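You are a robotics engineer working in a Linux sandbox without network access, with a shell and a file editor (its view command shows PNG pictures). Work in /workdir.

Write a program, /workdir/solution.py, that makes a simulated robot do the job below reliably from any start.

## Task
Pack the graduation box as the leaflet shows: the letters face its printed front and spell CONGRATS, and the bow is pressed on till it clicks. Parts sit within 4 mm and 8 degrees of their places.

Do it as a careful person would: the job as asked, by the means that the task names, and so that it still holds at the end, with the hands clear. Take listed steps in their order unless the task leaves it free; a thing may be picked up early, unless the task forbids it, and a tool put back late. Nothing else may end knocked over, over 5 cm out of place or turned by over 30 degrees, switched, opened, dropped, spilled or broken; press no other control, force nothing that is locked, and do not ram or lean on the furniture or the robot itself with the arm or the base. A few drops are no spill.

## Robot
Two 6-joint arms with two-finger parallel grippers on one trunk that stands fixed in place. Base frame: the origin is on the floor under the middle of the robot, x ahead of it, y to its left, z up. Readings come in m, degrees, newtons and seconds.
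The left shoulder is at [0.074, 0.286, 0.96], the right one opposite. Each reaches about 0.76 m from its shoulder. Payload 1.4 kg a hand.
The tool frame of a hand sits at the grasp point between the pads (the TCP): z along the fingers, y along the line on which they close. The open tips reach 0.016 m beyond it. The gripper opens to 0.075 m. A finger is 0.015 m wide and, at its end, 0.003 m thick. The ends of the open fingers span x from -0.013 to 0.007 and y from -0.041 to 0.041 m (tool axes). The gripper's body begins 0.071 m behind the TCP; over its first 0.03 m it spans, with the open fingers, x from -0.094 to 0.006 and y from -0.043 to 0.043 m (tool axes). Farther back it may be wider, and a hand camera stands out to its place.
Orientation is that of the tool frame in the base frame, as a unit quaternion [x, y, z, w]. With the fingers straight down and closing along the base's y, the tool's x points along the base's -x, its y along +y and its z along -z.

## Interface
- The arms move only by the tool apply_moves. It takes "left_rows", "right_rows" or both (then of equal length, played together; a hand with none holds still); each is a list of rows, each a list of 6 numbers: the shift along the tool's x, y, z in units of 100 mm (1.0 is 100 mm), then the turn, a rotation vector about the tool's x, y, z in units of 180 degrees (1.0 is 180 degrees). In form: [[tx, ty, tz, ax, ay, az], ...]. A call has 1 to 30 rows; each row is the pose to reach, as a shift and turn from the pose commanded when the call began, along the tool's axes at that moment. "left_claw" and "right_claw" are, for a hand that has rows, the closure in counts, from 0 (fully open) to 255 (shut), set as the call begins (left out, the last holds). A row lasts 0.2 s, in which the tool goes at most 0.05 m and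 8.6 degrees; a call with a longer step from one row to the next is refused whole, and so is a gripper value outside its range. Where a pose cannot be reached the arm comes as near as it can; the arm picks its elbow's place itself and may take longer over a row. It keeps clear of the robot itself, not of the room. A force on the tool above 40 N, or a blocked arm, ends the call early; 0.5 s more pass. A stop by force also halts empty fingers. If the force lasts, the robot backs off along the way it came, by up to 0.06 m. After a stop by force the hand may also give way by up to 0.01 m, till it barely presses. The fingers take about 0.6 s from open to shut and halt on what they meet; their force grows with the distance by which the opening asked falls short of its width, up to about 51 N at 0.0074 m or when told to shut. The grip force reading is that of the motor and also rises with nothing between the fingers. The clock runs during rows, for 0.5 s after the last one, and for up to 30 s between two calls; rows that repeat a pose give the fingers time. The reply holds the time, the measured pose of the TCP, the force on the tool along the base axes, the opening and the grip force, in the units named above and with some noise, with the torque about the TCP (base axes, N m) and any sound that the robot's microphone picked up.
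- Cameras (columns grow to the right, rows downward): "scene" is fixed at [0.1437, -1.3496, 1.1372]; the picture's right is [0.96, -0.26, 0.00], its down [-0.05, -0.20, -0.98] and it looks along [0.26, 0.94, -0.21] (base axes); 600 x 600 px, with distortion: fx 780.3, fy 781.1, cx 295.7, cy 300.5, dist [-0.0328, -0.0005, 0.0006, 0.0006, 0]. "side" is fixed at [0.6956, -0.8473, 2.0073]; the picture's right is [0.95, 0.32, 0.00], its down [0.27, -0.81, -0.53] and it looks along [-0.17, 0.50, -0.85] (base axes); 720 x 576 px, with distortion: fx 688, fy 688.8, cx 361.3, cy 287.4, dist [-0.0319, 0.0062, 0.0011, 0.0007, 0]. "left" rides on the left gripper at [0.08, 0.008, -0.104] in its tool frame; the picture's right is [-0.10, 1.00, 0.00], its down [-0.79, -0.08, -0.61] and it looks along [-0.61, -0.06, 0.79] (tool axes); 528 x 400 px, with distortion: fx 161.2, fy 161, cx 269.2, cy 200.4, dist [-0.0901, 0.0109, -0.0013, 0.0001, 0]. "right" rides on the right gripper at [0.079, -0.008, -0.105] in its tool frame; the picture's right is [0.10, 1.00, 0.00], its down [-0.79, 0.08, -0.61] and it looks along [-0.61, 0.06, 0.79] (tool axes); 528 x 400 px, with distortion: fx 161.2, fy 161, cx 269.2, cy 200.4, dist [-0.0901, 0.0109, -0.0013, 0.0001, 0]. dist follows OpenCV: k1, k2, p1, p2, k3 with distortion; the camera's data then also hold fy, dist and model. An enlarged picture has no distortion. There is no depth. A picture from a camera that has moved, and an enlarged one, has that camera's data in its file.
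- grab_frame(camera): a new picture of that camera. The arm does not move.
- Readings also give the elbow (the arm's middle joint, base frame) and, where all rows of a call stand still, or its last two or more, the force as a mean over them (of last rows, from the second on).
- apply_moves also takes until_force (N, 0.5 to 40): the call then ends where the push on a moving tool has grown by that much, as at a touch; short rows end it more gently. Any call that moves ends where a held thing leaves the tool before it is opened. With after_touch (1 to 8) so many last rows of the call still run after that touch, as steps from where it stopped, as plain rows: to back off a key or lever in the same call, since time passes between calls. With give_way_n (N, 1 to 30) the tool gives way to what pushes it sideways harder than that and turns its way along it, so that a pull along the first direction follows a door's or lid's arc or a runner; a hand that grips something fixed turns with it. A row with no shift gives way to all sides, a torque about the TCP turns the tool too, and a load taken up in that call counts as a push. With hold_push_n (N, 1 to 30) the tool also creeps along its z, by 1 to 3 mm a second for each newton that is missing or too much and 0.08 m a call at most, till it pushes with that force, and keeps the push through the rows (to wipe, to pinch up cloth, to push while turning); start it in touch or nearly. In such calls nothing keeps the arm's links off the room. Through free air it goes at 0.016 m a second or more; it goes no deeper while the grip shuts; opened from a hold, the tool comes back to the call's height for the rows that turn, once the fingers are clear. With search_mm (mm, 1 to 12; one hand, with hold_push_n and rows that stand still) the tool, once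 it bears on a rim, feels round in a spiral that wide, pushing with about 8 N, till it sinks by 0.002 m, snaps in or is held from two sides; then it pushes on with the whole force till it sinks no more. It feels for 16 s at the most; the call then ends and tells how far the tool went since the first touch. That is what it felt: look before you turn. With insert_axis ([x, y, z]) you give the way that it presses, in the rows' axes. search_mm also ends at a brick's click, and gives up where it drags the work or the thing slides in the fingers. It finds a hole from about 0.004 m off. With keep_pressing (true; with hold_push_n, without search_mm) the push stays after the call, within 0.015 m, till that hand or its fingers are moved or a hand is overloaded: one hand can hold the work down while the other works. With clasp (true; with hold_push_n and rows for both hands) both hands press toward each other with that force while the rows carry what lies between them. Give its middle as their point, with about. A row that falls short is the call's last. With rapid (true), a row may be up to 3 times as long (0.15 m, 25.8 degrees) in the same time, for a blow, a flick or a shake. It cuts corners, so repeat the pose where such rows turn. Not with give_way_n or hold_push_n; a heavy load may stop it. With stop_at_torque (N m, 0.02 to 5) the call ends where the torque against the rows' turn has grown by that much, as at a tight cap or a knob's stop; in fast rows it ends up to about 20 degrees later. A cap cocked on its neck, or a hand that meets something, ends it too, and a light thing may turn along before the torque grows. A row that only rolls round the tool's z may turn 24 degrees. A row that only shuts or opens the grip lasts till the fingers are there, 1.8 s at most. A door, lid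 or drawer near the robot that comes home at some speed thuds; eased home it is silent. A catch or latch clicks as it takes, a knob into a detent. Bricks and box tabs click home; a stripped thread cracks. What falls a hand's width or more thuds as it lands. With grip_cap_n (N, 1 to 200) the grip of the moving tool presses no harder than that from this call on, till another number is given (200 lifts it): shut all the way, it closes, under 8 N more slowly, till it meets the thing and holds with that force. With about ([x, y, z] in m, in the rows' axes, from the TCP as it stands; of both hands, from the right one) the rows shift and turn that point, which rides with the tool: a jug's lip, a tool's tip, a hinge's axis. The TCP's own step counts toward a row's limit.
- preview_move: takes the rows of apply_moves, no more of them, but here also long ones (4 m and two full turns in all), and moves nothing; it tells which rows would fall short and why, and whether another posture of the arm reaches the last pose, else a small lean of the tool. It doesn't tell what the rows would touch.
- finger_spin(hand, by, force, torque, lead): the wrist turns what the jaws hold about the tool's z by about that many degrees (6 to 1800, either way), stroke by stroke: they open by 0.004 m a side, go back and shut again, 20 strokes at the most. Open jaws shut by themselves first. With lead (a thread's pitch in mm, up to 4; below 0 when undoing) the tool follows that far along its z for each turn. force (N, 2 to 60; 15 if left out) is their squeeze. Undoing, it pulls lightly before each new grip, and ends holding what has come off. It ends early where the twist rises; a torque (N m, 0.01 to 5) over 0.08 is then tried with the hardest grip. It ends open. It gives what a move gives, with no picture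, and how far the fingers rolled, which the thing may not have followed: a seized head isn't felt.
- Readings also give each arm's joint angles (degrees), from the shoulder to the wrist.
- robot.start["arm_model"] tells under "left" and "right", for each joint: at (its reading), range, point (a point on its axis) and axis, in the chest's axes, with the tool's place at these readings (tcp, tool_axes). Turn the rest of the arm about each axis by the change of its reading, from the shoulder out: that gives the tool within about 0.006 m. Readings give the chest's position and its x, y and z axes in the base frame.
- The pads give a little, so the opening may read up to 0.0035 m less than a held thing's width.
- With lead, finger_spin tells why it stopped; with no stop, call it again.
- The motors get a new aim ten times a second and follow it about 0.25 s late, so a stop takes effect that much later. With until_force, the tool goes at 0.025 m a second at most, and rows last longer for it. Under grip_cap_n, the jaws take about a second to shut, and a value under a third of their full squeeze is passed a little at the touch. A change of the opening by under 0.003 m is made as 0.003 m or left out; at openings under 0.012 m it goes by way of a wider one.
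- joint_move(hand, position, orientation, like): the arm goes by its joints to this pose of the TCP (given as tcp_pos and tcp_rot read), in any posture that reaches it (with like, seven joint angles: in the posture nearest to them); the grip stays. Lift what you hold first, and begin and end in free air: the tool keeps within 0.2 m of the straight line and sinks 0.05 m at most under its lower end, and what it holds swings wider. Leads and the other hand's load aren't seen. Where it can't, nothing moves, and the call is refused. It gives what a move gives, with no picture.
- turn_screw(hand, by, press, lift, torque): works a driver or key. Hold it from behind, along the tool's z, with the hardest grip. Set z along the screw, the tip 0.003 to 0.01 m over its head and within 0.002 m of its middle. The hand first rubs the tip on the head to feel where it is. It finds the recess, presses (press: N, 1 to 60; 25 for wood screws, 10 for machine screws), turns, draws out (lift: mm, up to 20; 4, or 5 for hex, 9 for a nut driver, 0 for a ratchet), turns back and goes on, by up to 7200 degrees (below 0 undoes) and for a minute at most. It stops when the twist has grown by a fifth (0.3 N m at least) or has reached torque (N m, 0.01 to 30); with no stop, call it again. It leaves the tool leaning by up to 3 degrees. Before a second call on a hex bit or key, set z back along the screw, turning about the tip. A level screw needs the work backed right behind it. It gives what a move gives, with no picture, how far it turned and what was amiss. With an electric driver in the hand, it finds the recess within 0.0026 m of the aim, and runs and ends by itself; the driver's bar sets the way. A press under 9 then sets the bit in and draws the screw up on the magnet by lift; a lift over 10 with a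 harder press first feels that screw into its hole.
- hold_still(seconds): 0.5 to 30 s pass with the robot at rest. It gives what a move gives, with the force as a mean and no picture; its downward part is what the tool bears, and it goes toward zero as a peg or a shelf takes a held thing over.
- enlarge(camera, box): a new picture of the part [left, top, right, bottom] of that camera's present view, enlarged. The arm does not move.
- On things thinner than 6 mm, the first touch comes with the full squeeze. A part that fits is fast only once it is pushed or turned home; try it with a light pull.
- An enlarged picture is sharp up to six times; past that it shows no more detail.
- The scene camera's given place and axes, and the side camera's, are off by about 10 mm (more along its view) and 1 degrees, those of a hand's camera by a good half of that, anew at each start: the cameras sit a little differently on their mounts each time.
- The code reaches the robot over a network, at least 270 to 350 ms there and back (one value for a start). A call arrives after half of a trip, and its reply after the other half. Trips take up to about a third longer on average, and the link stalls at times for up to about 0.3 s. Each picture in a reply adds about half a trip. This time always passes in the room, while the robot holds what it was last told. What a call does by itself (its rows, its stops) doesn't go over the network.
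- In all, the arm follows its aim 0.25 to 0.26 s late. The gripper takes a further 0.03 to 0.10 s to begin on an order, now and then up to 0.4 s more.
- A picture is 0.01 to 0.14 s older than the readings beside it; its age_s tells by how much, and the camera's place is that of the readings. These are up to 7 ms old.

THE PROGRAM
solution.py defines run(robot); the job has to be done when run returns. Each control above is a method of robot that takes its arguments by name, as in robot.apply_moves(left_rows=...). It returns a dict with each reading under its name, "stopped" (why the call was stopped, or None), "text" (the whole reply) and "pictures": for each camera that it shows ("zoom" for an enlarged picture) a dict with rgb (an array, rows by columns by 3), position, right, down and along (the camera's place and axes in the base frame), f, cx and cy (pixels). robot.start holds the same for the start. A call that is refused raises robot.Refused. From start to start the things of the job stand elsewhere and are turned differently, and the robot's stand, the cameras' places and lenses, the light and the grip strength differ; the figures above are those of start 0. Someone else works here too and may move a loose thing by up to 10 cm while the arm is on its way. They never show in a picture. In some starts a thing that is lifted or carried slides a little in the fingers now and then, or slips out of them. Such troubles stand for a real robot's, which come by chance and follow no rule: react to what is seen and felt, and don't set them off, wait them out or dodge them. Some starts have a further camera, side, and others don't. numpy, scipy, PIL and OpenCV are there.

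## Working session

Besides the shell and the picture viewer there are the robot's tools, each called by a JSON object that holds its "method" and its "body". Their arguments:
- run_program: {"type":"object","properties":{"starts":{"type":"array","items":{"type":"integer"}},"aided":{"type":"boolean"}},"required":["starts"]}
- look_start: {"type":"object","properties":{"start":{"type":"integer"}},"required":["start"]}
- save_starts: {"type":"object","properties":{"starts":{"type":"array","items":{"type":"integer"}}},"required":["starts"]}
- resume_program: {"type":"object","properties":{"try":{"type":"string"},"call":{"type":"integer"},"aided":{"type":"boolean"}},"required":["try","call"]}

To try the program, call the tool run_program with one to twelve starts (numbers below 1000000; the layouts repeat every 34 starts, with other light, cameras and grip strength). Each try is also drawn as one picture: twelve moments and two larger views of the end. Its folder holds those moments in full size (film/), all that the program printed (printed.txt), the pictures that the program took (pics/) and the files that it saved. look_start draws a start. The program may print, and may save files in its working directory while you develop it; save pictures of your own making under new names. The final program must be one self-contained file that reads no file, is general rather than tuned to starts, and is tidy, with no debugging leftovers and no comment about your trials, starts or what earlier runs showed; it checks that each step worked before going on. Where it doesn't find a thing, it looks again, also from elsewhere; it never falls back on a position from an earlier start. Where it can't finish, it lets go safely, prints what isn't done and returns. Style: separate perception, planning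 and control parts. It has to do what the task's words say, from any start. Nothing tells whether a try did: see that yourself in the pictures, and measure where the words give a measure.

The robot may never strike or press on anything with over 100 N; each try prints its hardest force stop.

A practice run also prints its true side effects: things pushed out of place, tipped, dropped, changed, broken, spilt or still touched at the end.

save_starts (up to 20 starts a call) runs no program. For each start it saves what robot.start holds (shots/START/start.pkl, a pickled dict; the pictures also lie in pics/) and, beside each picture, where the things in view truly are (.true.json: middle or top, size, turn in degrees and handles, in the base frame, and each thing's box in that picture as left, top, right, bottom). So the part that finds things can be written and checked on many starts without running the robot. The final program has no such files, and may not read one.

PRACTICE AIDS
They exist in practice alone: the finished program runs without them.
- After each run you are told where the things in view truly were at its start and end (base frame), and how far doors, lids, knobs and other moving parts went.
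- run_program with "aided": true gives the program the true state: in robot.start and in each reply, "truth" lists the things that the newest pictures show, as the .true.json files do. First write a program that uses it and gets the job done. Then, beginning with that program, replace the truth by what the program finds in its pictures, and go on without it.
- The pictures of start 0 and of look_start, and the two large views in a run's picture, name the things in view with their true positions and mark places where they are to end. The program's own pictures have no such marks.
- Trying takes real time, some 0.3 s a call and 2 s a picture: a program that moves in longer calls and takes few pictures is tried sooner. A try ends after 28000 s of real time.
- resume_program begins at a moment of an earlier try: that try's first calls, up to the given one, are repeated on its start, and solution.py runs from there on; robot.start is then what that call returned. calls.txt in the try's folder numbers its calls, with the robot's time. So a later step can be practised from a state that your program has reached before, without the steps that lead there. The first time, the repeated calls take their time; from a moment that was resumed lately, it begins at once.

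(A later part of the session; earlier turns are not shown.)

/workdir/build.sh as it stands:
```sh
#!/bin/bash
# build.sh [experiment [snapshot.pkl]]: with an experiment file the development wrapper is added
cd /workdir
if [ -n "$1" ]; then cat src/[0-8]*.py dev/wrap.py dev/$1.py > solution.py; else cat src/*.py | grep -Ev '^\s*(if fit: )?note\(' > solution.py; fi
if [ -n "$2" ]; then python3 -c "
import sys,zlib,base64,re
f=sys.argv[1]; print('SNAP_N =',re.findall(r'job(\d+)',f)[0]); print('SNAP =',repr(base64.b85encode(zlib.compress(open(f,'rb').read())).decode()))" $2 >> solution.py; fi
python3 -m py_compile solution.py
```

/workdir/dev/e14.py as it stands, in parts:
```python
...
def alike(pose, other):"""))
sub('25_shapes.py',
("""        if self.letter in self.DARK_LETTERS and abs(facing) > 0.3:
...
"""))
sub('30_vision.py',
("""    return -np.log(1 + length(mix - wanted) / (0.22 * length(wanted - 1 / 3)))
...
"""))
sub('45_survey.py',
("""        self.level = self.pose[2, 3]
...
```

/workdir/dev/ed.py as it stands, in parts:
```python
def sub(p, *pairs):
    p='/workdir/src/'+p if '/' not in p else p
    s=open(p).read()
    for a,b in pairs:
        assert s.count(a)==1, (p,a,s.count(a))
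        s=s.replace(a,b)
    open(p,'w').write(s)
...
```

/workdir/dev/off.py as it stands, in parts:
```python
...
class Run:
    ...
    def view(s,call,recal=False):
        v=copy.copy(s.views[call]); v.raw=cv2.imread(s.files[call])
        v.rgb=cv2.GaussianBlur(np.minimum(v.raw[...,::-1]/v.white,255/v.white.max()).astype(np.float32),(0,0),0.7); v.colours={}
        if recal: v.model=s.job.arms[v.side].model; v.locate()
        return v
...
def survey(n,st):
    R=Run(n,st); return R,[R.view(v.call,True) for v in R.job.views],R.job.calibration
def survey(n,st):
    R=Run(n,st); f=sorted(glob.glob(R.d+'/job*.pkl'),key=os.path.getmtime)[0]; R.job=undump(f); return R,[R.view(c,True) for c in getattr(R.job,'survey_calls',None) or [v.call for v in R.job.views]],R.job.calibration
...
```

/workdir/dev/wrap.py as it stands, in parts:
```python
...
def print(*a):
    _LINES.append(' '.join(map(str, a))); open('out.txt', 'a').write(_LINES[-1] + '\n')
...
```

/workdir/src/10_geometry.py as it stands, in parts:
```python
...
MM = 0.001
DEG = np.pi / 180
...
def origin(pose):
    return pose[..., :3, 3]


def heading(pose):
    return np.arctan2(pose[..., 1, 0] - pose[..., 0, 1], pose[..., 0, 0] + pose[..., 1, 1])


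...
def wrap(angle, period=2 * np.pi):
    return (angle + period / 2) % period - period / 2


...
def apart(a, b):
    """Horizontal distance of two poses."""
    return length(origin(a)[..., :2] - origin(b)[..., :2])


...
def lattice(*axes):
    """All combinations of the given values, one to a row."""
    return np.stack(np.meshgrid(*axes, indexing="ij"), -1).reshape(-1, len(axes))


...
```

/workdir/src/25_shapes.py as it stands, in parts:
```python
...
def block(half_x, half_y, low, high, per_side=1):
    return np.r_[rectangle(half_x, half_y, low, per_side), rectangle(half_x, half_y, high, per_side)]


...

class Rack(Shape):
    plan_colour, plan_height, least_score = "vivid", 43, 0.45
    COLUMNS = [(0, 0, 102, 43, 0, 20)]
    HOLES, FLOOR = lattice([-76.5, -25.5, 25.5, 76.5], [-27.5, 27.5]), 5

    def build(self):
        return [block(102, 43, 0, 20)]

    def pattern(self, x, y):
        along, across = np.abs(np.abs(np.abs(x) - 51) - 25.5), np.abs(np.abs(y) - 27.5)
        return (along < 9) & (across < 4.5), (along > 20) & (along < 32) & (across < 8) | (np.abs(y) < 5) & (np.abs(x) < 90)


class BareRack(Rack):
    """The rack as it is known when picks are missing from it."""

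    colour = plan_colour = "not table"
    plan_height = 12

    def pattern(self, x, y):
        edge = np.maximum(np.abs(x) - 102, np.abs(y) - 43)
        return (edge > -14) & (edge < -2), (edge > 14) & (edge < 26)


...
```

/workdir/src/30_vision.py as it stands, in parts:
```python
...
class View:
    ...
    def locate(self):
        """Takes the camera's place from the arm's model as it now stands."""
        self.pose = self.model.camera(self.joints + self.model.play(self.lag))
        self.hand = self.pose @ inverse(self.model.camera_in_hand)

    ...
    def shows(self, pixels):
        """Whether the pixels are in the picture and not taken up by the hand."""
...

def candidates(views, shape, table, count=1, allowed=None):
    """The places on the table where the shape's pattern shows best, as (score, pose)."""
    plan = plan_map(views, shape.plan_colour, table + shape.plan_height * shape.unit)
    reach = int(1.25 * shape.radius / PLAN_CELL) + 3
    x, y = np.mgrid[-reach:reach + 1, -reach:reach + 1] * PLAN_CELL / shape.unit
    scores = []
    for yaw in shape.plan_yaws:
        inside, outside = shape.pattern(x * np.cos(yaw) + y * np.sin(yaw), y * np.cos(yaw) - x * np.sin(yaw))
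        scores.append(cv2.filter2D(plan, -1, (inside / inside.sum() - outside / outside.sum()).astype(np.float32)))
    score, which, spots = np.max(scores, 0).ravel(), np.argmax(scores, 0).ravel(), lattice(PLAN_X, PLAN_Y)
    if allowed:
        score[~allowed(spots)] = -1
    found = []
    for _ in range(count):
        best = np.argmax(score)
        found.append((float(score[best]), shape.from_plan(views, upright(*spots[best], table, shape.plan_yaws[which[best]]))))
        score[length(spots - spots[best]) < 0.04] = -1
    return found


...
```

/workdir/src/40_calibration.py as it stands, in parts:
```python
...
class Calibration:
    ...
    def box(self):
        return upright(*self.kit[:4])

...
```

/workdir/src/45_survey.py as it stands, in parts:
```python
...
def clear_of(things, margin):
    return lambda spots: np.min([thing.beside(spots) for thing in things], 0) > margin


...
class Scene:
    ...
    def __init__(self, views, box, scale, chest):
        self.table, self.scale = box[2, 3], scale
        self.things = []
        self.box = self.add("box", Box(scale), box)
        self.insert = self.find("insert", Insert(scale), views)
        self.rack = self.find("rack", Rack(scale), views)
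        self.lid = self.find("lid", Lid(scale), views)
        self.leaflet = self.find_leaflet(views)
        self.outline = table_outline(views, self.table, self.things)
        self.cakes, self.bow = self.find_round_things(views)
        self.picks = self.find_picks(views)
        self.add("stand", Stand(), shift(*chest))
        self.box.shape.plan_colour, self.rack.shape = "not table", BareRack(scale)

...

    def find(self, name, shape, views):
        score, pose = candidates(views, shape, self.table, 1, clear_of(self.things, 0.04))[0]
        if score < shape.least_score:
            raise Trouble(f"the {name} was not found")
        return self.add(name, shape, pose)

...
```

View /workdir/dev/g.png

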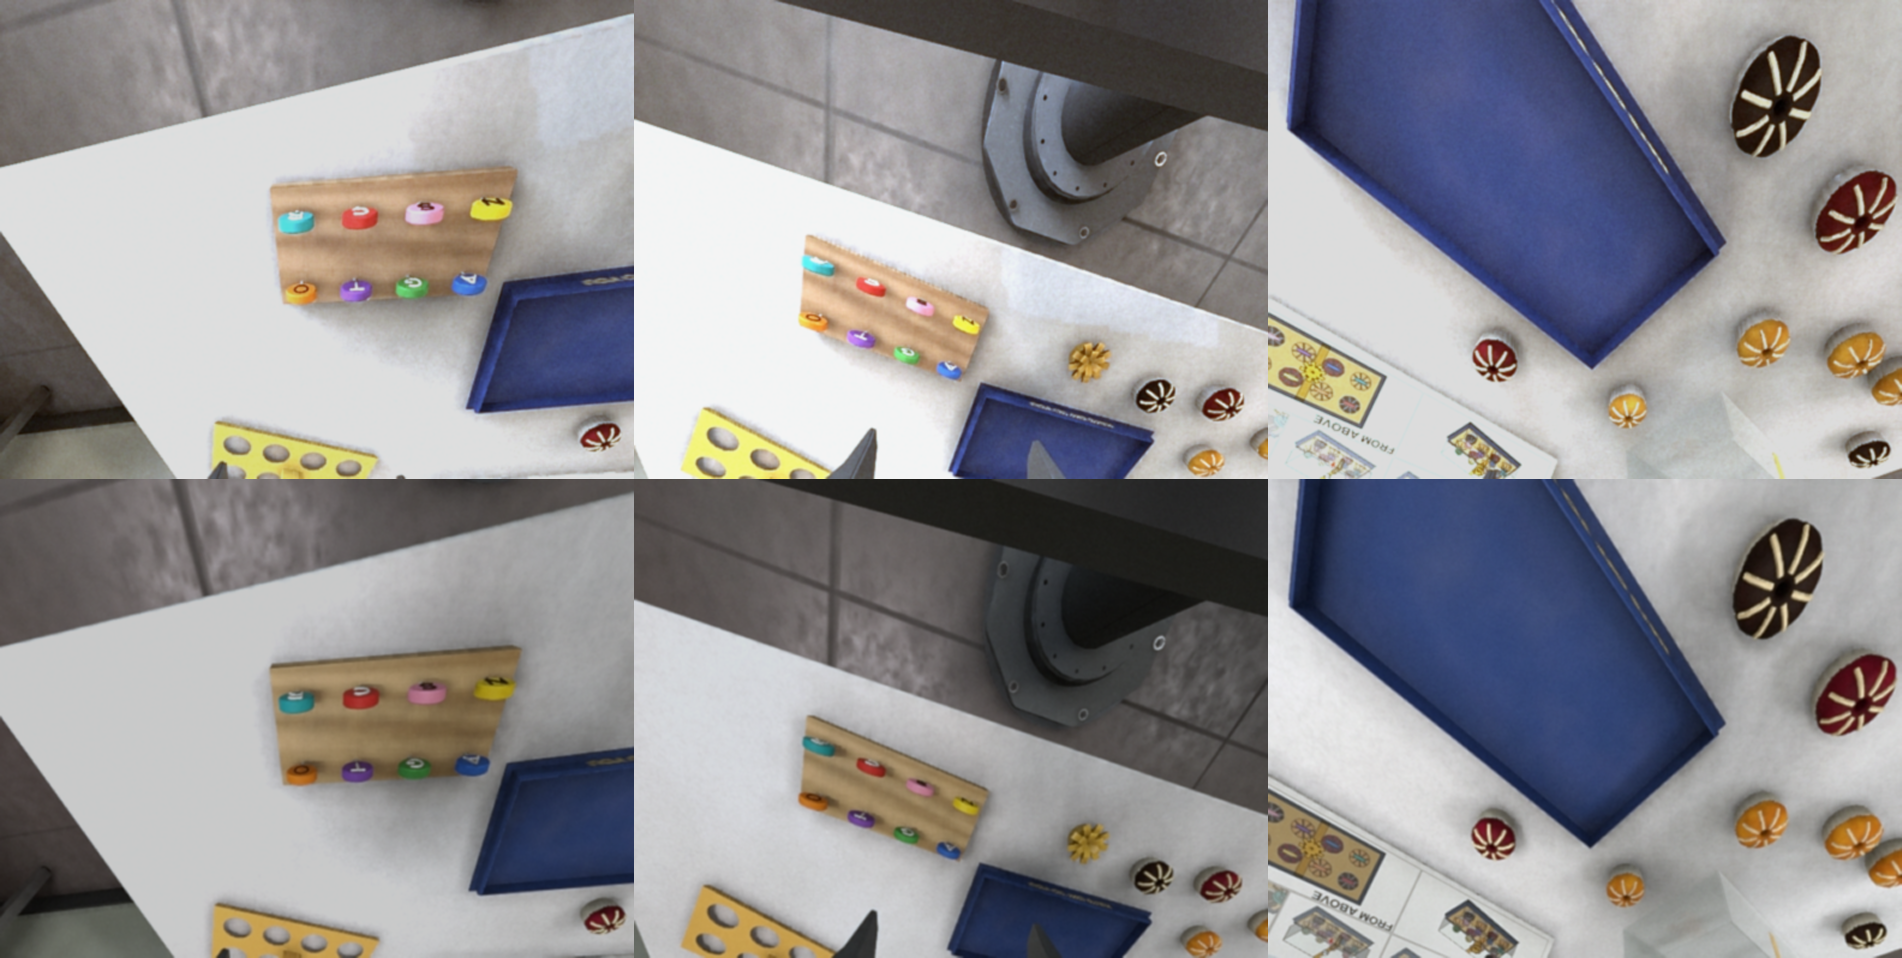

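```bash
cd /workdir/dev; cat ed.py; python3 - <<'EOF'
from ed import *
sub('25_shapes.py',
('''class Rack(Shape):
    plan_colour, plan_height, least_score = "vivid", 43, 0.45
    COLUMNS = [(0, 0, 102, 43, 0, 20)]
    HOLES, FLOOR = lattice([-76.5, -25.5, 25.5, 76.5], [-27.5, 27.5]), 5

    def build(self):
        return [block(102, 43, 0, 20)]

    def pattern(self, x, y):
        along, across = np.abs(np.abs(np.abs(x) - 51) - 25.5), np.abs(np.abs(y) - 27.5)
        return (along < 9) & (across < 4.5), (along > 20) & (along < 32) & (across < 8) | (np.abs(y) < 5) & (np.abs(x) < 90)


class BareRack(Rack):
    """The rack as it is known when picks are missing from it."""

    colour = plan_colour = "not table"
    plan_height = 12

    def pattern(self, x, y):
        edge = np.maximum(np.abs(x) - 102, np.abs(y) - 43)
        return (edge > -14) & (edge < -2), (edge > 14) & (edge < 26)
''','''class Rack(Shape):
    colour = plan_colour = "not table"
    plan_height = 12
    COLUMNS = [(0, 0, 102, 43, 0, 20)]
    HOLES, FLOOR = lattice([-76.5, -25.5, 25.5, 76.5], [-27.5, 27.5]), 5

    def build(self):
        return [block(102, 43, 0, 20)]

    def pattern(self, x, y):
        edge = np.maximum(np.abs(x) - 102, np.abs(y) - 43)
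        return (edge > -14) & (edge < -2), (edge > 14) & (edge < 26)


class RackedPicks(Rack):
    """The discs of all picks, as they stand in the rack."""

    plan_colour, plan_height = "vivid", 43

    def pattern(self, x, y):
        along, across = np.abs(np.abs(np.abs(x) - 51) - 25.5), np.abs(np.abs(y) - 27.5)
        return (along < 9) & (across < 4.5), (along > 20) & (along < 32) & (across < 8) | (np.abs(y) < 5) & (np.abs(x) < 90)
'''))
sub('30_vision.py',
('''def candidates(views, shape, table, count=1, allowed=None):
    """The places on the table where the shape's pattern shows best, as (score, pose)."""
    plan''','''def pattern_scores(views, shape, table):
    """For each of the shape's yaws and each spot of the plan, how well its pattern shows."""
    plan'''),
('''astype(np.float32)))
    score, which, spots''','''astype(np.float32)))
    return np.array(scores)


def candidates(views, shape, table, count=1, allowed=None, contents=None):
    """The places on the table where the patterns of the shape and of its contents show best, as (score, pose)."""
    scores = pattern_scores(views, shape, table)
    if contents:
        scores = (scores + pattern_scores(views, contents, table)) / 2
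    score, which, spots'''))
sub('45_survey.py',
('self.find("rack", Rack(scale), views)','self.find("rack", Rack(scale), views, RackedPicks(scale))'),
('self.box.shape.plan_colour, self.rack.shape = "not table", BareRack(scale)','self.box.shape.plan_colour = "not table"'),
('''    def find(self, name, shape, views):
        score, pose = candidates(views, shape, self.table, 1, clear_of(self.things, 0.04))[0]''','''    def find(self, name, shape, views, contents=None):
        score, pose = candidates(views, shape, self.table, 1, clear_of(self.things, 0.04), contents)[0]'''))
sub('25_shapes.py',('''    colour = plan_colour = "not table"
    plan_height = 12
    COLUMNS = [(0, 0, 102''','''    colour = plan_colour = "not table"
    plan_height, least_score = 12, 0.48
    COLUMNS = [(0, 0, 102'''))
EOF
grep -n BareRack ../src/*; echo 'BareRack = Rack' >> wrap.py
cat > t151.py <<'EOF'
from off import *
import multiprocessing as mp
def one(d):
    n,st=int(d.split('/')[-1][:3]),int(d.split('start')[-1])
    try: R,V,C=survey(n,st)
    except Exception as e: return ''
    S=R.job.scene; out=[]
    F=candidates(V,Rack(S.scale),S.table,4,clear_of([S.box,S.insert],0.04),RackedPicks(S.scale)); out.append(' '.join('%.2f/%d'%(f[0],apart(f[1],S.rack.pose)/MM) for f in F))
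    return '%d_%d %s yaw %d\n'%(n,st,' | '.join(out),wrap(heading(F[0][1])-heading(S.rack.pose),np.pi)/DEG)
cv2.setNumThreads(1)
print(*mp.Pool(2).map(one,[d for d in sorted(glob.glob('/workdir/runs/06[2-9]*')+glob.glob('/workdir/runs/07[14]*')) if glob.glob(d+'/job[789]?.pkl')]))
R=Run(74,38)
V=[R.view(c) for c in [34,36,38,40,42,44,46,79,81,83,85,87]]
for v in V: v.locate()
print([(round(s,2),origin(p),heading(p)/DEG) for s,p in candidates(V,Rack(.952),.736,4,None,RackedPicks(.952))])
EOF
python3 t151.py
```

```text
def sub(p, *pairs):
    p='/workdir/src/'+p if '/' not in p else p
    s=open(p).read()
    for a,b in pairs:
        assert s.count(a)==1, (p,a,s.count(a))
        s=s.replace(a,b)
    open(p,'w').write(s)
def cut(p,a,b,new):
    p='/workdir/src/'+p if '/' not in p else p
    s=open(p).read(); i=s.index(a); j=s.index(b,i+1) if b else len(s)
    open(p,'w').write(s[:i]+new+s[j:])
62_12 0.81/0 0.54/51 0.53/48 0.32/102 yaw 0
 62_13 0.67/0 0.44/49 0.40/46 0.35/95 yaw -2
 62_16 0.81/0 0.54/46 0.53/43 0.37/96 yaw 0
 62_8 0.89/3 0.61/49 0.59/42 0.38/95 yaw 0
 63_0 0.78/4 0.54/52 0.51/48 0.35/100 yaw 0
 63_12 0.80/0 0.52/51 0.52/48 0.31/53 yaw -3
 63_14 0.66/0 0.43/46 0.42/49 0.32/95 yaw 0
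 63_42 0.71/3 0.50/46 0.47/45 0.35/96 yaw 0
 64_14 0.67/0 0.43/46 0.43/49 0.33/96 yaw 0
 64_15 0.84/0 0.56/45 0.53/49 0.39/94 yaw 0
 64_2 0.86/3 0.56/48 0.55/42 0.39/87 yaw 0
 64_9 0.75/3 0.48/50 0.45/49 0.34/990 yaw 0
 66_17 0.71/3 0.46/45 0.42/48 0.31/100 yaw 0
 66_19 0.76/0 0.49/48 0.48/45 0.33/96 yaw 0
 66_9 0.76/3 0.50/50 0.46/46 0.36/990 yaw 3
 68_52 0.71/0 0.48/48 0.45/45 0.35/96 yaw 0
 68_53 0.83/4 0.53/48 0.51/51 0.36/93 yaw 0
 71_39 0.69/3 0.47/48 0.43/45 0.31/99 yaw 0
 71_41 0.72/0 0.48/48 0.47/48 0.42/93 yaw 0
 71_51 0.73/0 0.49/42 0.42/45 0.33/91 yaw 0
 71_86 0.79/0 0.55/48 0.51/45 0.39/96 yaw 0
 74_44 0.89/0 0.59/48 0.58/48 0.39/97 yaw 0
 74_69 0.76/3 0.53/48 0.51/45 0.35/99 yaw 0
 74_71 0.81/3 0.53/45 0.50/45 0.39/93 yaw 0
 74_75 0.76/0 0.51/45 0.50/48 0.46/93 yaw 0
 74_77 0.81/3 0.55/50 0.48/46 0.36/987 yaw 3
 74_81 0.74/0 0.47/49 0.44/49 0.37/93 yaw 0
 74_82 0.82/0 0.54/49 0.53/46 0.39/95 yaw 0

[(0.56, array([ 0.343, -0.341,  0.736]), np.float64(78.0)), (0.41, array([ 0.652, -0.5  ,  0.736]), np.float64(59.99999999999999)), (0.4, array([ 0.604, -0.473,  0.736]), np.float64(59.99999999999999)), (0.4, array([ 0.625, -0.545,  0.736]), np.float64(59.99999999999999))]
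```

```bash
cd /workdir/dev; sed -i 's/plan_height, least_score = 12, 0.48/plan_height, least_score = 12, 0.45/' ../src/25_shapes.py; grep -n "stand " ../runs/074_start82/out.txt | cut -c1-120; cat vv.py; cat o.sh; cat story.py
```

```text
780:[1315] stand   pick C       0.3  -0.8 yaw -0.8 truth  -0.4  -0.8 tilt 0
783:[1316] stand   pick O       0.5  -0.8 yaw 0.1 truth   0.8  -1.2 tilt 0
786:[1317] stand   pick N      -1.1  -1.6 yaw 0.5 truth  -1.0  -1.2 tilt 0
789:[1318] stand   pick G      -0.5  -0.3 yaw 0.3 truth  -0.6   0.5 tilt 0
792:[1319] stand   pick R       0.8  -1.9 yaw -0.2 truth   0.3  -2.4 tilt 0
795:[1320] stand   pick A       0.0  -0.6 yaw 0.6 truth  -0.2  -0.6 tilt 0
798:[1321] stand   pick T      -2.0  -1.4 yaw -0.5 
801:[1322] stand   pick S       0.9  -2.5 yaw 0.2 
# vv.py run cols start:call ... : overlays of noted fits, found edge points green, missing red
from off import *
n=int(sys.argv[1]); cols=int(sys.argv[2]); up=1.2 if cols<4 else 0.9; ims=[]; Rs={}
for a in sys.argv[3:]:
    st,c=map(int,a.split(':')); R=Rs[st]=Rs.get(st) or Run(n,st)
    ns=[x for x in R.notes if 'calls' in x and x['calls'][-1]==c]; v=R.view(c); items=[]; lab=a
    for x in ns[-1:]:
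        pose=x['fit'].pose; bl=[Thing('',s,p) for s,p in x['blockers']]; lab+=' %s %.2f %.2f'%(x['kind'],x['fit'].support,getattr(x['fit'],'weakest',0))
        if isinstance(x['shape'],Box) and not any(isinstance(b.shape,Lid) and apart(b.pose,pose)<0.1 for b in bl): x['shape']=Box(x['shape'].unit/MM)
        for p,nn,col in visible_contour(v,x['shape'],pose,bl):
            px,d=v.project(carry(pose,p)); e,f=find_edges(v,col,px,nn,max(2.5,MM*v.focal/d.mean())); f&=length(e-px)<2*(0.35+v.focal/d*MM/6)
            items+=[(p[f],pose,(0,255,0)),(p[~f],pose,(0,0,255))]
    ims.append(overlay(v,items,up,lab))
show(ims,cols,int(528*up),int(400*up))
#!/bin/bash
# o.sh run start from to
awk -v a=$3 -v b=$4 '{ if (match($0,/\[[0-9]+\]/)) n=substr($0,RSTART+1,RLENGTH-2)+0; if (n>=a && n<=b) print }' /workdir/runs/$(printf %03d $1)_start$2/out.txt | sed -E 's/ +/ /g; s/stopped in row//; s/; the comma.*//' | cut -c1-${5:-120}
# story.py run start from to : one short line per event
import sys,re
n,st,a,b=map(int,sys.argv[1:5]); c=0; out=[]; cnt={}
for l in open('/workdir/runs/%03d_start%d/out.txt'%(n,st)):
    m=re.match(r'\s*\[(\d+)\]',l); c=int(m.group(1)) if m else c
    if not a<=c<=b: continue
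    l=re.sub(r' +',' ',l.strip()); k=l.split()[1] if len(l.split())>1 else ''
    if k in ('down','hover','seated'): out.append(k[0])
    elif l.startswith('=='): out.append('\n%d '%c+l[3:].replace('tilt ','t').replace('cost ','c')+' ')
    elif k=='result': out.append(' '+l.split()[-1])
    elif k=='LOST': out.append(' [%d]LOST %s'%(c,' '.join(l.split()[2:4])))
    elif k=='DROP': out.append(' DROP')
    elif k=='seen': out.append('?')
    elif k=='again': out.append(' again:'+l.split('sup ')[1][:4])
    elif k=='STOPPED' and 'passed its limit' in l: out.append(' [%d]FORCE'%c)
    elif k=='STOPPED' and ('blocked' in l or 'out of reach' in l): out.append(' [%d]BLOCKED'%c)
print(''.join(out))
```

```bash
cd /workdir/dev; python3 vv.py 74 4 82:1318 82:1319 82:1320 82:1322; for s in 44 71 75 77 81 82; do echo "#### $s"; python3 story.py 74 $s 0 9999 | grep -v "^[0-9]* [a-zA-Z ]* t[0-9]* c[0-9.]* [dhs]* True$" ; done
```

```text
#### 44

0 chocolate cake left t4 c0.2 lean 0 hand 4 -> table lean 0 dhs
116 bow right t12 c0.6 lean 0 hand 11 -> table lean 0 d DROP [133]LOST bow? again:0.99
141 bow right t12 c0.6 lean 0 hand 11 -> table lean 0 dhs
165 box right t12 c0.5 d
377 red velvet cake left t8 c0.2 d DROP [402]LOST red velvet? again:0.92
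471 chocolate cake left t24 c1.2 d DROP [496]LOST chocolate cake? again:0.93
569 pick O right t20 c1.4 d DROP [584]LOST pick O? again:1.00
661 pick G right t8 c0.4 d DROP [676]LOST pick G? again:1.00
771 pick A right t12 c0.9 d DROP [786]LOST pick A? again:0.52? again:0.64
802 chocolate cake right t8 c1.9 lean 0 hand 8 -> table lean 0 dhs False
830 pick T right t4 c0.4 d DROP [846]LOST pick T? again:1.00
916 chocolate cake right t4 c1.3 lean 0 hand 4 -> table lean 0 dhs False
1008 chocolate cake right t4 c1.9 lean 0 hand 4 -> table lean 0 dhs False
#### 71

0 red velvet cake left t4 c0.2 lean 0 hand 4 -> table lean 0 dhs
117 bow right t12 c0.3 lean 0 hand 11 -> table lean 0 d DROP [135]LOST bow? again:0.92
#### 75

0 chocolate cake left t16 c0.6 lean 0 hand 16 -> table lean 0 dhs
116 lemon cake left t8 c0.4 lean 0 hand 8 -> table lean 0 dhs
150 lemon cake right t12 c0.4 lean 0 hand 11 -> table lean 0 d DROP [178]LOST lemon cake? again:0.95
186 lemon cake right t12 c0.4 lean 0 hand 11 -> table lean 0 dhs
214 bow right t4 c1.0 lean 0 hand 4 -> table lean 0 d DROP [229]LOST bow? again:1.00
237 bow right t4 c1.1 lean 0 hand 4 -> table lean 0 dhs
261 box right t28 c0.7 d
277 insert right t28 c1.4  [283]LOST insert again:0.99
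319 chocolate cake left t44 c3.9 dhs False
532 red velvet cake right t32 c2.5 d DROP [562]LOST red velvet? again:0.92
680 pick G right t20 c0.9 d DROP [698]LOST pick G? again:0.99
706 pick G right t84 c23.6 lean 90 hand 4 -> table lean 90  [709]LOST pick G? again:0.99
716 pick G right t89 c23.2 lean 90 hand 0 -> table lean 90  [719]LOST pick G? again:1.00
789 pick O right t16 c0.6 d DROP [805]LOST pick O? again:0.99
876 pick T right t28 c1.8 d DROP [891]LOST pick T? again:0.85
899 pick T right t80 c20.5 lean 86 hand 11 -> table lean 86 dhs False
922 pick T right t82 c21.1 lean 88 hand 8 -> table lean 90 dhs False
946 pick T right t81 c21.1 lean 92 hand 12 -> table lean 90 dhs False
970 pick T right t81 c21.1 lean 91 hand 11 -> table lean 90 dhs False
994 pick T right t81 c21.1 lean 92 hand 11 -> table lean 90 dhs False
1018 pick T right t81 c21.1 lean 91 hand 12 -> table lean 90 dhs False
1042 pick T right t84 c21.0 lean 90 hand 8 -> table lean 90 dhs False
1066 pick T right t81 c21.0 lean 92 hand 12 -> table lean 90 dhs False
1090 pick T right t82 c21.1 lean 92 hand 11 -> table lean 90 dhs False
1114 pick T right t81 c21.1 lean 92 hand 11 -> table lean 90 dhs False
1138 pick T right t82 c21.1 lean 92 hand 12 -> table lean 90 dhs False
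1162 pick T right t84 c21.0 lean 91 hand 8 -> table lean 90 dhs False
1186 pick T right t81 c21.0 lean 91 hand 12 -> table lean 90 dhs False
#### 77

0 chocolate cake left t16 c0.7 lean 0 hand 16 -> table lean 0 dhs
117 bow left t24 c1.6 lean 0 hand 24 -> table lean 0 d DROP [132]LOST bow? again:0.99
140 bow left t24 c1.6 lean 0 hand 24 -> table lean 0 dhs
164 box left t16 c0.3 dd again:1.00 False
200 insert right t36 c3.4 lean 0 hand 36 -> box lean 0 dhs True
322 lemon cake left t24 c1.1 d DROP [347]LOST lemon cake? again:0.91
471 lemon cake left t12 c1.4 d DROP [497]LOST lemon cake? again:0.93
566 pick C right t28 c4.3 d DROP [584]LOST pick C? again:0.95
592 pick C right t99 c23.9 lean 88 hand 16 -> table lean 90 dhs False
617 pick C right t46 c22.2 lean 88 hand 52 -> lemon cake lean 0 dhhshss [670]LOST pick C again:0.97? again:0.85
685 lemon cake right t20 c10.7 lean 0 hand 20 -> table lean 0 dhs False
716 chocolate cake left t12 c1.5 lean 0 hand 11 -> table lean 0 dhs False
747 pick C right t99 c30.1 lean 110 hand 36 -> table lean 90  [754]LOST pick C? again:1.00
761 pick C right t87 c12.4 lean 67 hand 20 -> table lean 67 ddhs False
791 pick C right t29 c11.7 lean 69 hand -40 -> red velvet cake lean 0  [797]LOST pick C? again:0.89
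805 pick C right t91 c26.3 lean 88 hand 27 -> table lean 90 dhs False
828 pick C right t52 c23.9 lean 90 hand -40 -> chocolate cake lean 0 dd
844 pick C right t50 c26.2 lean 90 hand -39 -> red velvet cake lean 0 d [863]LOST box again:0.16 again:0.28 again:0.22 again:0.40 again:0.38 again:0.28 again:0.18 again:0.22 again:0.12 again:0.40 again:0.35 again:0.36 again:0.35 again:0.21 again:0.07 again:0.34 again:0.37 again:0.27 again:0.41 again:0.44 again:0.28 again:0.28 again:0.29 again:0.22
#### 81

147 lemon cake left t28 c2.5 d DROP [173]LOST lemon cake????? again:0.81
416 chocolate cake left t32 c2.1 d DROP [444]LOST chocolate cake? again:0.86
534 pick O right t20 c1.3 d DROP [550]LOST pick O? again:0.99
589 pick N right t16 c1.2 d DROP [605]LOST pick N? again:0.97
746 pick S right t4 c0.3 d DROP [762]LOST pick S? again:0.83
801 pick T right t4 c0.3 d DROP [817]LOST pick T? again:0.92
825 pick T left t38 c28.8 lean 89 hand 52 -> lemon cake lean 0 
832 pick T right t50 c19.2 lean 90 hand -39 -> lemon cake lean 0 dd
#### 82

0 chocolate cake left t8 c0.3 lean 0 hand 8 -> table lean 0 dhs
116 red velvet cake left t4 c0.7 lean 0 hand 4 -> table lean 0 dhs
145 bow right t4 c0.1 lean 0 hand 4 -> table lean 0 d DROP [163]LOST bow? again:0.98
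171 bow right t4 c0.1 lean 0 hand 4 -> table lean 0 dhs
195 box right t8 c0.2 d
211 insert right t54 c8.9 lean 0 hand 54 -> table lean 0 dhs False
394 lemon cake left t4 c0.2 d DROP [419]LOST lemon cake? again:0.89
519 chocolate cake left t28 c1.7 d DROP [544]LOST chocolate cake? again:0.93
649 pick N right t16 c0.8 d DROP [664]LOST pick N? again:0.90
741 pick R right t20 c1.4 d DROP [756]LOST pick R? again:0.60? again:0.71
771 pick R right t84 c21.7 lean 92 hand 8 -> table lean 90  [776]LOST pick R? again:0.84
784 pick R right t87 c21.0 lean 91 hand 4 -> table lean 90  [789]LOST pick R? again:0.83
797 pick R right t91 c21.3 lean 92 hand 0 -> table lean 90 ddhs False
827 pick R right t49 c23.2 lean 92 hand 52 -> chocolate cake lean 0 dhshshhshshshhhs False
951 pick R right t20 c2.4 d [962]LOST pick R? again:1.00
970 pick R right t87 c20.2 lean 90 hand 11 -> table lean 90 dhs False
993 pick R right t51 c23.0 lean 91 hand 48 -> chocolate cake lean 0 dhshhhshh [1063]LOST box again:0.97h [1083]LOST box again:0.94hhss
1183 pick T right t4 c0.4 d DROP [1198]LOST pick T? again:1.00
1243 pick S right t4 c0.2 d DROP [1259]LOST pick S? again:0.99
1322 lid left t62 c14.7 lean 0 hand 62 -> table lean 0 dhs False
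1381 bow right t20 c0.6 dhs Trued
```

View /workdir/dev/g.png

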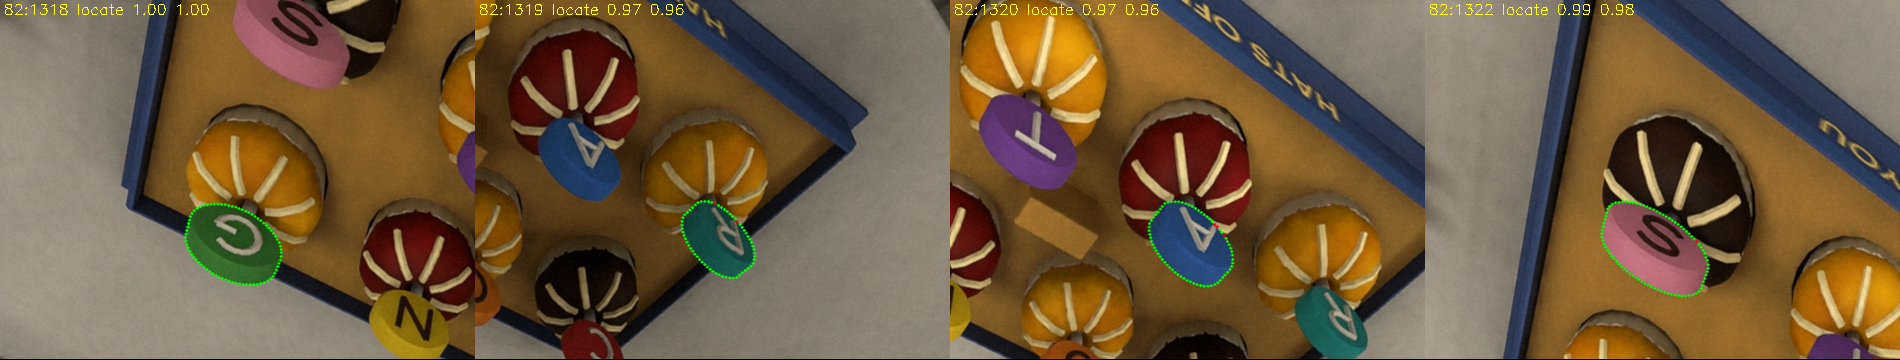

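```bash
cd /workdir/dev; for a in "44 786 802" "71 135 150" "75 698 730" "75 891 925" "77 584 700" "81 817 860"; do set -- $a; echo "## $a"; ./o.sh 74 $1 $2 $3 110 | grep -v "hover\|miss\|seated" | head -30; done
```

```text
## 44 786 802
[786] DROP pick A rise 90
[786] LOST pick A
[793] seen pick A ['0.53/156/111', '0.80/46/162', '0.81/42/46', '1.00/29/32'] 90
[794] again pick A sup 0.52 n 97 d -4.2 -7.6 0.6 | -11.7 35.5 -21.0 | truth 6.0 -23.8 50.5 yaw -6.9
[801] seen pick A ['0.75/102/102', '0.63/113/107', '0.95/41/77', '0.97/37/60'] 90
[802] again pick A sup 0.64 n 132 d -0.8 -4.7 16.5 | 6.7 8.6 4.5 | truth -109.1 66.8 36.2 yaw 80.4
== chocolate cake right tilt 8 cost 1.9 lean 0 hand 8 -> table lean 0
## 71 135 150
[135] DROP bow go None
[135] LOST bow
[142] seen bow ['0.96/114/158', '0.65/40/99', '0.51/37/99', '0.28/135/63'] None
[143] again bow sup 0.92 n 145 d -2.0 -1.3 1.4 | -0.2 -0.7 0.0
## 75 698 730
[698] DROP pick G go 90
[698] LOST pick G
[705] seen pick G ['1.00/73/90', '0.74/77/89', '0.68/31/127', '0.73/26/81'] 90
[706] again pick G sup 0.99 n 95 d -1.1 -0.2 3.2 | 0.0 -5.5 0.0 | truth 10.8 20.0 1.2 yaw -89.6
== pick G right tilt 84 cost 23.6 lean 90 hand 4 -> table lean 90
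[709] locate pick G sup 0.29 n 87 d -0.4 -1.5 5.5 | 0.5 -4.3 -1.5 | truth 11.4 18.7 3.4 yaw 87.5
[709] LOST pick G
[715] seen pick G ['1.00/74/90', '1.00/72/91', '0.37/115/121', '0.00/45/60'] 90
[716] again pick G sup 0.99 n 95 d -0.6 -0.1 3.1 | 0.6 -4.2 0.4 | truth 10.7 20.0 1.3 yaw -88.3
== pick G right tilt 89 cost 23.2 lean 90 hand 0 -> table lean 90
[719] locate pick G sup 0.30 n 83 d 1.3 -0.5 2.5 | 4.8 -15.0 -4.8 | truth 12.3 19.9 0.2 yaw -84.3
[719] LOST pick G
[725] seen pick G ['1.00/81/91', '0.93/90/90', '0.00/40/119', '0.00/46/124'] 90
[726] again pick G sup 1.00 n 91 d 0.5 0.4 1.2 | 0.3 -8.4 0.2 | truth 11.3 20.6 0.7 yaw -56.1
== pick C right tilt 16 cost 0.7 
[729] locate pick C sup 1.00 n 74 d -0.0 -2.1 -0.2 | 0.3 -0.1 0.1 | truth 3.0 0.1 -1.4 yaw -89.9
## 75 891 925
 [891] STOPPED ['heard: thud']
[891] DROP pick T rise None
[891] LOST pick T
[898] seen pick T ['0.93/72/86', '0.94/69/87', '0.88/69/89', '0.50/56/44'] None
[899] again pick T sup 0.85 n 86 d -1.1 -0.7 -0.9 | -1.3 -1.2 -0.1
== pick T right tilt 80 cost 20.5 lean 86 hand 11 -> table lean 86
[902] locate pick T sup 0.81 n 115 d -0.2 -3.2 -6.3 | -17.8 -3.8 -2.6
[904] locate pick T sup 0.96 n 164 d -0.5 2.6 8.0 | 20.5 0.3 -0.0
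[906] down pick T err -0.9 -1.1 1.1 | 0.0 0.2 -0.1 gap 38.9 grip 0.0 F 0.6 -1.1 2.7 J3 77
[908] locate pick T sup 0.98 n 161 d 0.1 0.1 -0.7 | 0.4 0.1 -0.1
[909] gripped pick T err 0.2 1.0 2.1 | -0.4 -0.0 0.5 gap 26.6 grip 14.9 F 0.3 -0.7 0.2 J3 77
[913] hold pick T sup 1.00 n 95 d 0.3 0.0 -0.3 | 0.6 1.4 0.4
[916] hold pick T sup 1.00 n 93 d 0.1 0.3 -0.3 | 0.6 1.4 0.9
[919] hold pick T sup 0.99 n 96 d 0.6 -0.2 0.1 | 0.6 0.5 0.1
[922] locate pick T sup 0.92 n 182 d 0.2 -0.7 0.6 | 0.5 -1.1 -0.8
[922] result pick T -275.5 113.4 -19.9 yaw 5.4 False
== pick T right tilt 82 cost 21.1 lean 88 hand 8 -> table lean 90
## 77 584 700
[584] DROP pick C go 90
[584] LOST pick C
[591] seen pick C ['0.95/107/88', '0.95/107/88', '0.52/88/92', '0.54/71/119'] 90
[592] again pick C sup 0.95 n 110 d -2.9 0.5 -0.5 | 1.2 0.4 -0.7 | truth -21.7 -4.4 -1.9 yaw 89.8
== pick C right tilt 99 cost 23.9 lean 88 hand 16 -> table lean 90
[595] locate pick C sup 0.98 n 137 d -4.1 0.9 2.0 | -0.1 0.9 -1.3 | truth -22.9 -4.0 0.5 yaw 88.2
[597] locate pick C sup 0.97 n 209 d -1.3 -1.0 0.1 | 0.8 0.8 0.4 | truth -24.2 -4.9 0.6 yaw 89.5
[599] down pick C err -5.0 -0.4 -1.3 | -0.0 0.8 -0.1 gap 38.9 grip 0.0 F -0.7 0.5 2.6 J3 99
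[601] locate pick C sup 0.95 n 195 d 0.0 -1.8 0.3 | -0.2 0.3 0.3 | truth -24.2 -6.7 0.9 yaw 89.7
[602] gripped pick C err -4.1 0.1 -1.2 | -0.2 0.3 -0.8 gap 27.6 grip 14.1 F -0.9 0.4 1.3 J3 99
[608] hold pick C sup 0.95 n 155 d -6.2 3.8 -2.0 | -1.0 0.6 9.0 | truth 4.2 21.4 -0.5 yaw 89.9
[611] hold pick C sup 0.96 n 160 d 0.7 -0.9 -0.5 | -0.2 -0.5 -0.8 | truth 8.9 18.2 -0.6 yaw 89.0
[614] hold pick C sup 0.98 n 160 d 0.4 -0.9 -0.5 | -0.4 -0.9 -0.3 | truth 7.5 17.9 -0.7 yaw -89.9
[617] locate pick C sup 0.97 n 210 d 0.7 -1.0 0.1 | -1.2 1.3 -0.6 | truth 8.5 17.6 -0.5 yaw 89.3
[617] result pick C 540.8 3.1 -18.6 yaw 57.3 False
== pick C right tilt 46 cost 22.2 lean 88 hand 52 -> lemon cake lean 0
[621] locate pick C sup 0.96 n 140 d 2.1 0.5 -0.3 | 1.8 -1.3 1.7 | truth 10.7 18.0 -1.0 yaw -88.8
[623] locate pick C sup 0.62 n 136 d 4.0 -4.7 -5.3 | -5.5 3.0 -10.3 | truth 14.1 13.7 -5.8 yaw 81.4
[625] down pick C err 2.4 -0.7 2.6 | -0.3 -0.6 -0.2 gap 38.8 grip 0.3 F -2.4 0.7 2.1 J3 124
[627] locate pick C sup 0.82 n 115 d 4.3 1.4 2.2 | 2.8 -2.7 -2.1 | truth 18.3 15.2 -3.9 yaw 79.5
[628] gripped pick C err 0.2 -3.2 3.1 | -3.8 1.5 2.2 gap 27.7 grip 13.3 F -2.1 0.7 0.9 J3 124
[633] hold pick C sup 0.89 n 96 d 2.0 1.1 0.6 | 1.4 -2.4 0.6 | truth 4.1 2.5 -2.0 yaw -89.3
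[634] locate box sup 0.73 n 99 d 1.0 0.9 0.7 | 0.0 0.0 0.0 | truth -0.8 0.6 -1.2 yaw -90.0
[635] locate lemon cake sup 0.74 n 134 d -1.6 -0.4 0.3 | 0.1 0.2 -0.4 | truth -1.0 0.8 -1.1 yaw 22.2
[638] hold pick C sup 0.85 n 95 d 1.6 0.7 0.6 | 1.0 -1.9 0.5 | truth 3.8 1.4 -1.1 yaw 90.0
[639] locate box sup 0.69 n 100 d 0.3 -1.0 0.1 | -0.0 0.0 -0.0 | truth -0.5 -0.4 -1.1 yaw 90.0
[640] locate lemon cake sup 0.63 n 158 d 0.0 -0.0 -0.1 | -0.2 -0.1 0.1 | truth -0.8 -0.2 -1.0 yaw 22.2
[644] hold pick C sup 0.88 n 96 d 3.1 1.9 1.0 | 2.9 -4.7 0.1 | truth 4.4 1.2 -0.5 yaw -89.6
[645] locate box sup 0.62 n 109 d 0.1 -0.0 0.5 | -0.0 0.0 0.0 | truth -0.4 -0.5 -0.6 yaw -90.0
[646] locate lemon cake sup 0.61 n 160 d -0.1 -0.1 0.0 | -0.2 -0.0 0.0 | truth -0.7 -0.3 -0.6 yaw 22.3
## 81 817 860
[817] DROP pick T go None
[817] LOST pick T
[824] seen pick T ['0.99/80/89', '0.68/38/127', '0.00/23/90', '0.00/33/90'] None
[825] again pick T sup 0.92 n 111 d -1.0 2.4 0.7 | -2.3 7.8 -5.5
== pick T left tilt 38 cost 28.8 lean 89 hand 52 -> lemon cake lean 0
[832] locate pick T sup 0.71 n 154 d 18.4 -14.6 -0.8 | -14.9 -19.8 36.2
== pick T right tilt 50 cost 19.2 lean 90 hand -39 -> lemon cake lean 0
[842] locate pick T sup 0.65 n 100 d -4.3 -0.8 -0.1 | -0.7 4.2 -1.0
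[844] locate pick T sup 0.60 n 146 d 1.3 5.7 -16.7 | 30.5 -8.1 -0.4
[846] down pick T err -1.9 -0.8 0.2 | -0.1 0.4 -0.2 gap 38.7 grip 0.0 F 0.9 -1.6 0.4 J3 149
[848] locate pick T sup 0.73 n 162 d -0.7 2.5 -7.6 | 5.2 3.3 0.4
[850] locate pick T sup 0.57 n 140 d -1.0 13.4 -8.7 | 29.4 -3.7 -4.8
[852] down pick T err 0.7 0.7 8.5 | 0.5 -0.2 -0.4 gap 38.1 grip 0.0 F -1.1 -2.5 24.0 J3 148
[854] locate pick T sup 0.43 n 128 d 3.8 1.3 11.6 | -52.9 1.9 5.3
```

```bash
cd /workdir; cat dev/x7.py; cat dev/chk.py; ./build.sh x7; free -m
```

```text
def run(robot):
    import traceback
    try: spy, job = resume(robot); job.pack(); job.stand_clear(); _b.print('DONE')
    except Trouble as e: _b.print('TROUBLE', e)
    except Exception as e: print(traceback.format_exc()); _b.print('CRASH', repr(e)[:100])
    finally: finish(_b._SPY)
# chk.py run : end state of all its starts from the truth, and a digest
from off import *
import re
def judge(T):
    P=lambda t: upright(*t['centre'],t['yaw']*DEG)
    B=[t for t in T if 'box' in t['name']][0]; s=max(B['size'])/.280; z0=B['foot_top_z'][0]; I=inverse(upright(*B['centre'][:2],z0,B['yaw']*DEG)); out=[]; bad=[]
    cols='red orange yellow green teal blue'.split(); w={}
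    for t in T:
        p=carry(I,t['centre'])/MM; n=t['name']; y=abs(wrap((t['yaw']-B['yaw'])*DEG,np.pi))/DEG
        if 'insert' in n: k,g='ins',[0,0,21*s]
        elif 'cake' in n:
            i=np.argmin(length(np.array(SLOTS)*s-p[:2])); k,g,y='cake',np.r_[SLOTS[i],23.8]*s,0
            if not n.startswith(FLAVOURS[i]): bad.append('flavour')
        elif 'pick' in n: k,g='pick',np.r_[SLOTS[cols.index(n.split()[0])],50.7]*s
        else: continue
        e=length(p-g); w.setdefault(k,[]).append((e,y,t.get('tilt',0)))
        if e>4 or y>8 or t.get('tilt',0)>5: bad.append('%s %.1f/%d/%d'%(n[:6],e,y,t.get('tilt',0)))
    return 's %.3f '%s+' '.join('%s %.1f/%d'%(k,*np.max(v,0)[:2]) for k,v in w.items())+(' BAD '+','.join(bad[:3]) if bad else '')
if __name__=='__main__':
  for n in sys.argv[1:]:
    for d in sorted(glob.glob('/workdir/runs/%03d_*'%int(n)),key=lambda d:int(d.split('start')[1])):
        if not os.path.exists(d+"/log.pkl"): continue
        L=undump(d+'/log.pkl')['log']; T={}
        full=[e[3]['truth'] for e in L if len(e[3].get('truth',[]))>=16]
        o=open(d+'/out.txt').read() if os.path.exists(d+'/out.txt') else ''
        print(d.split('_')[-1],'calls',len(L),'moves',o.count('\n=='),'fails',re.findall(r'\[(\d+)\] result.*False',o),'snap' in o,judge(full[-1]) if full else '')
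               total        used        free      shared  buff/cache   available
Mem:            3984         413        2737          13        1114        3571
Swap:              0           0           0
```

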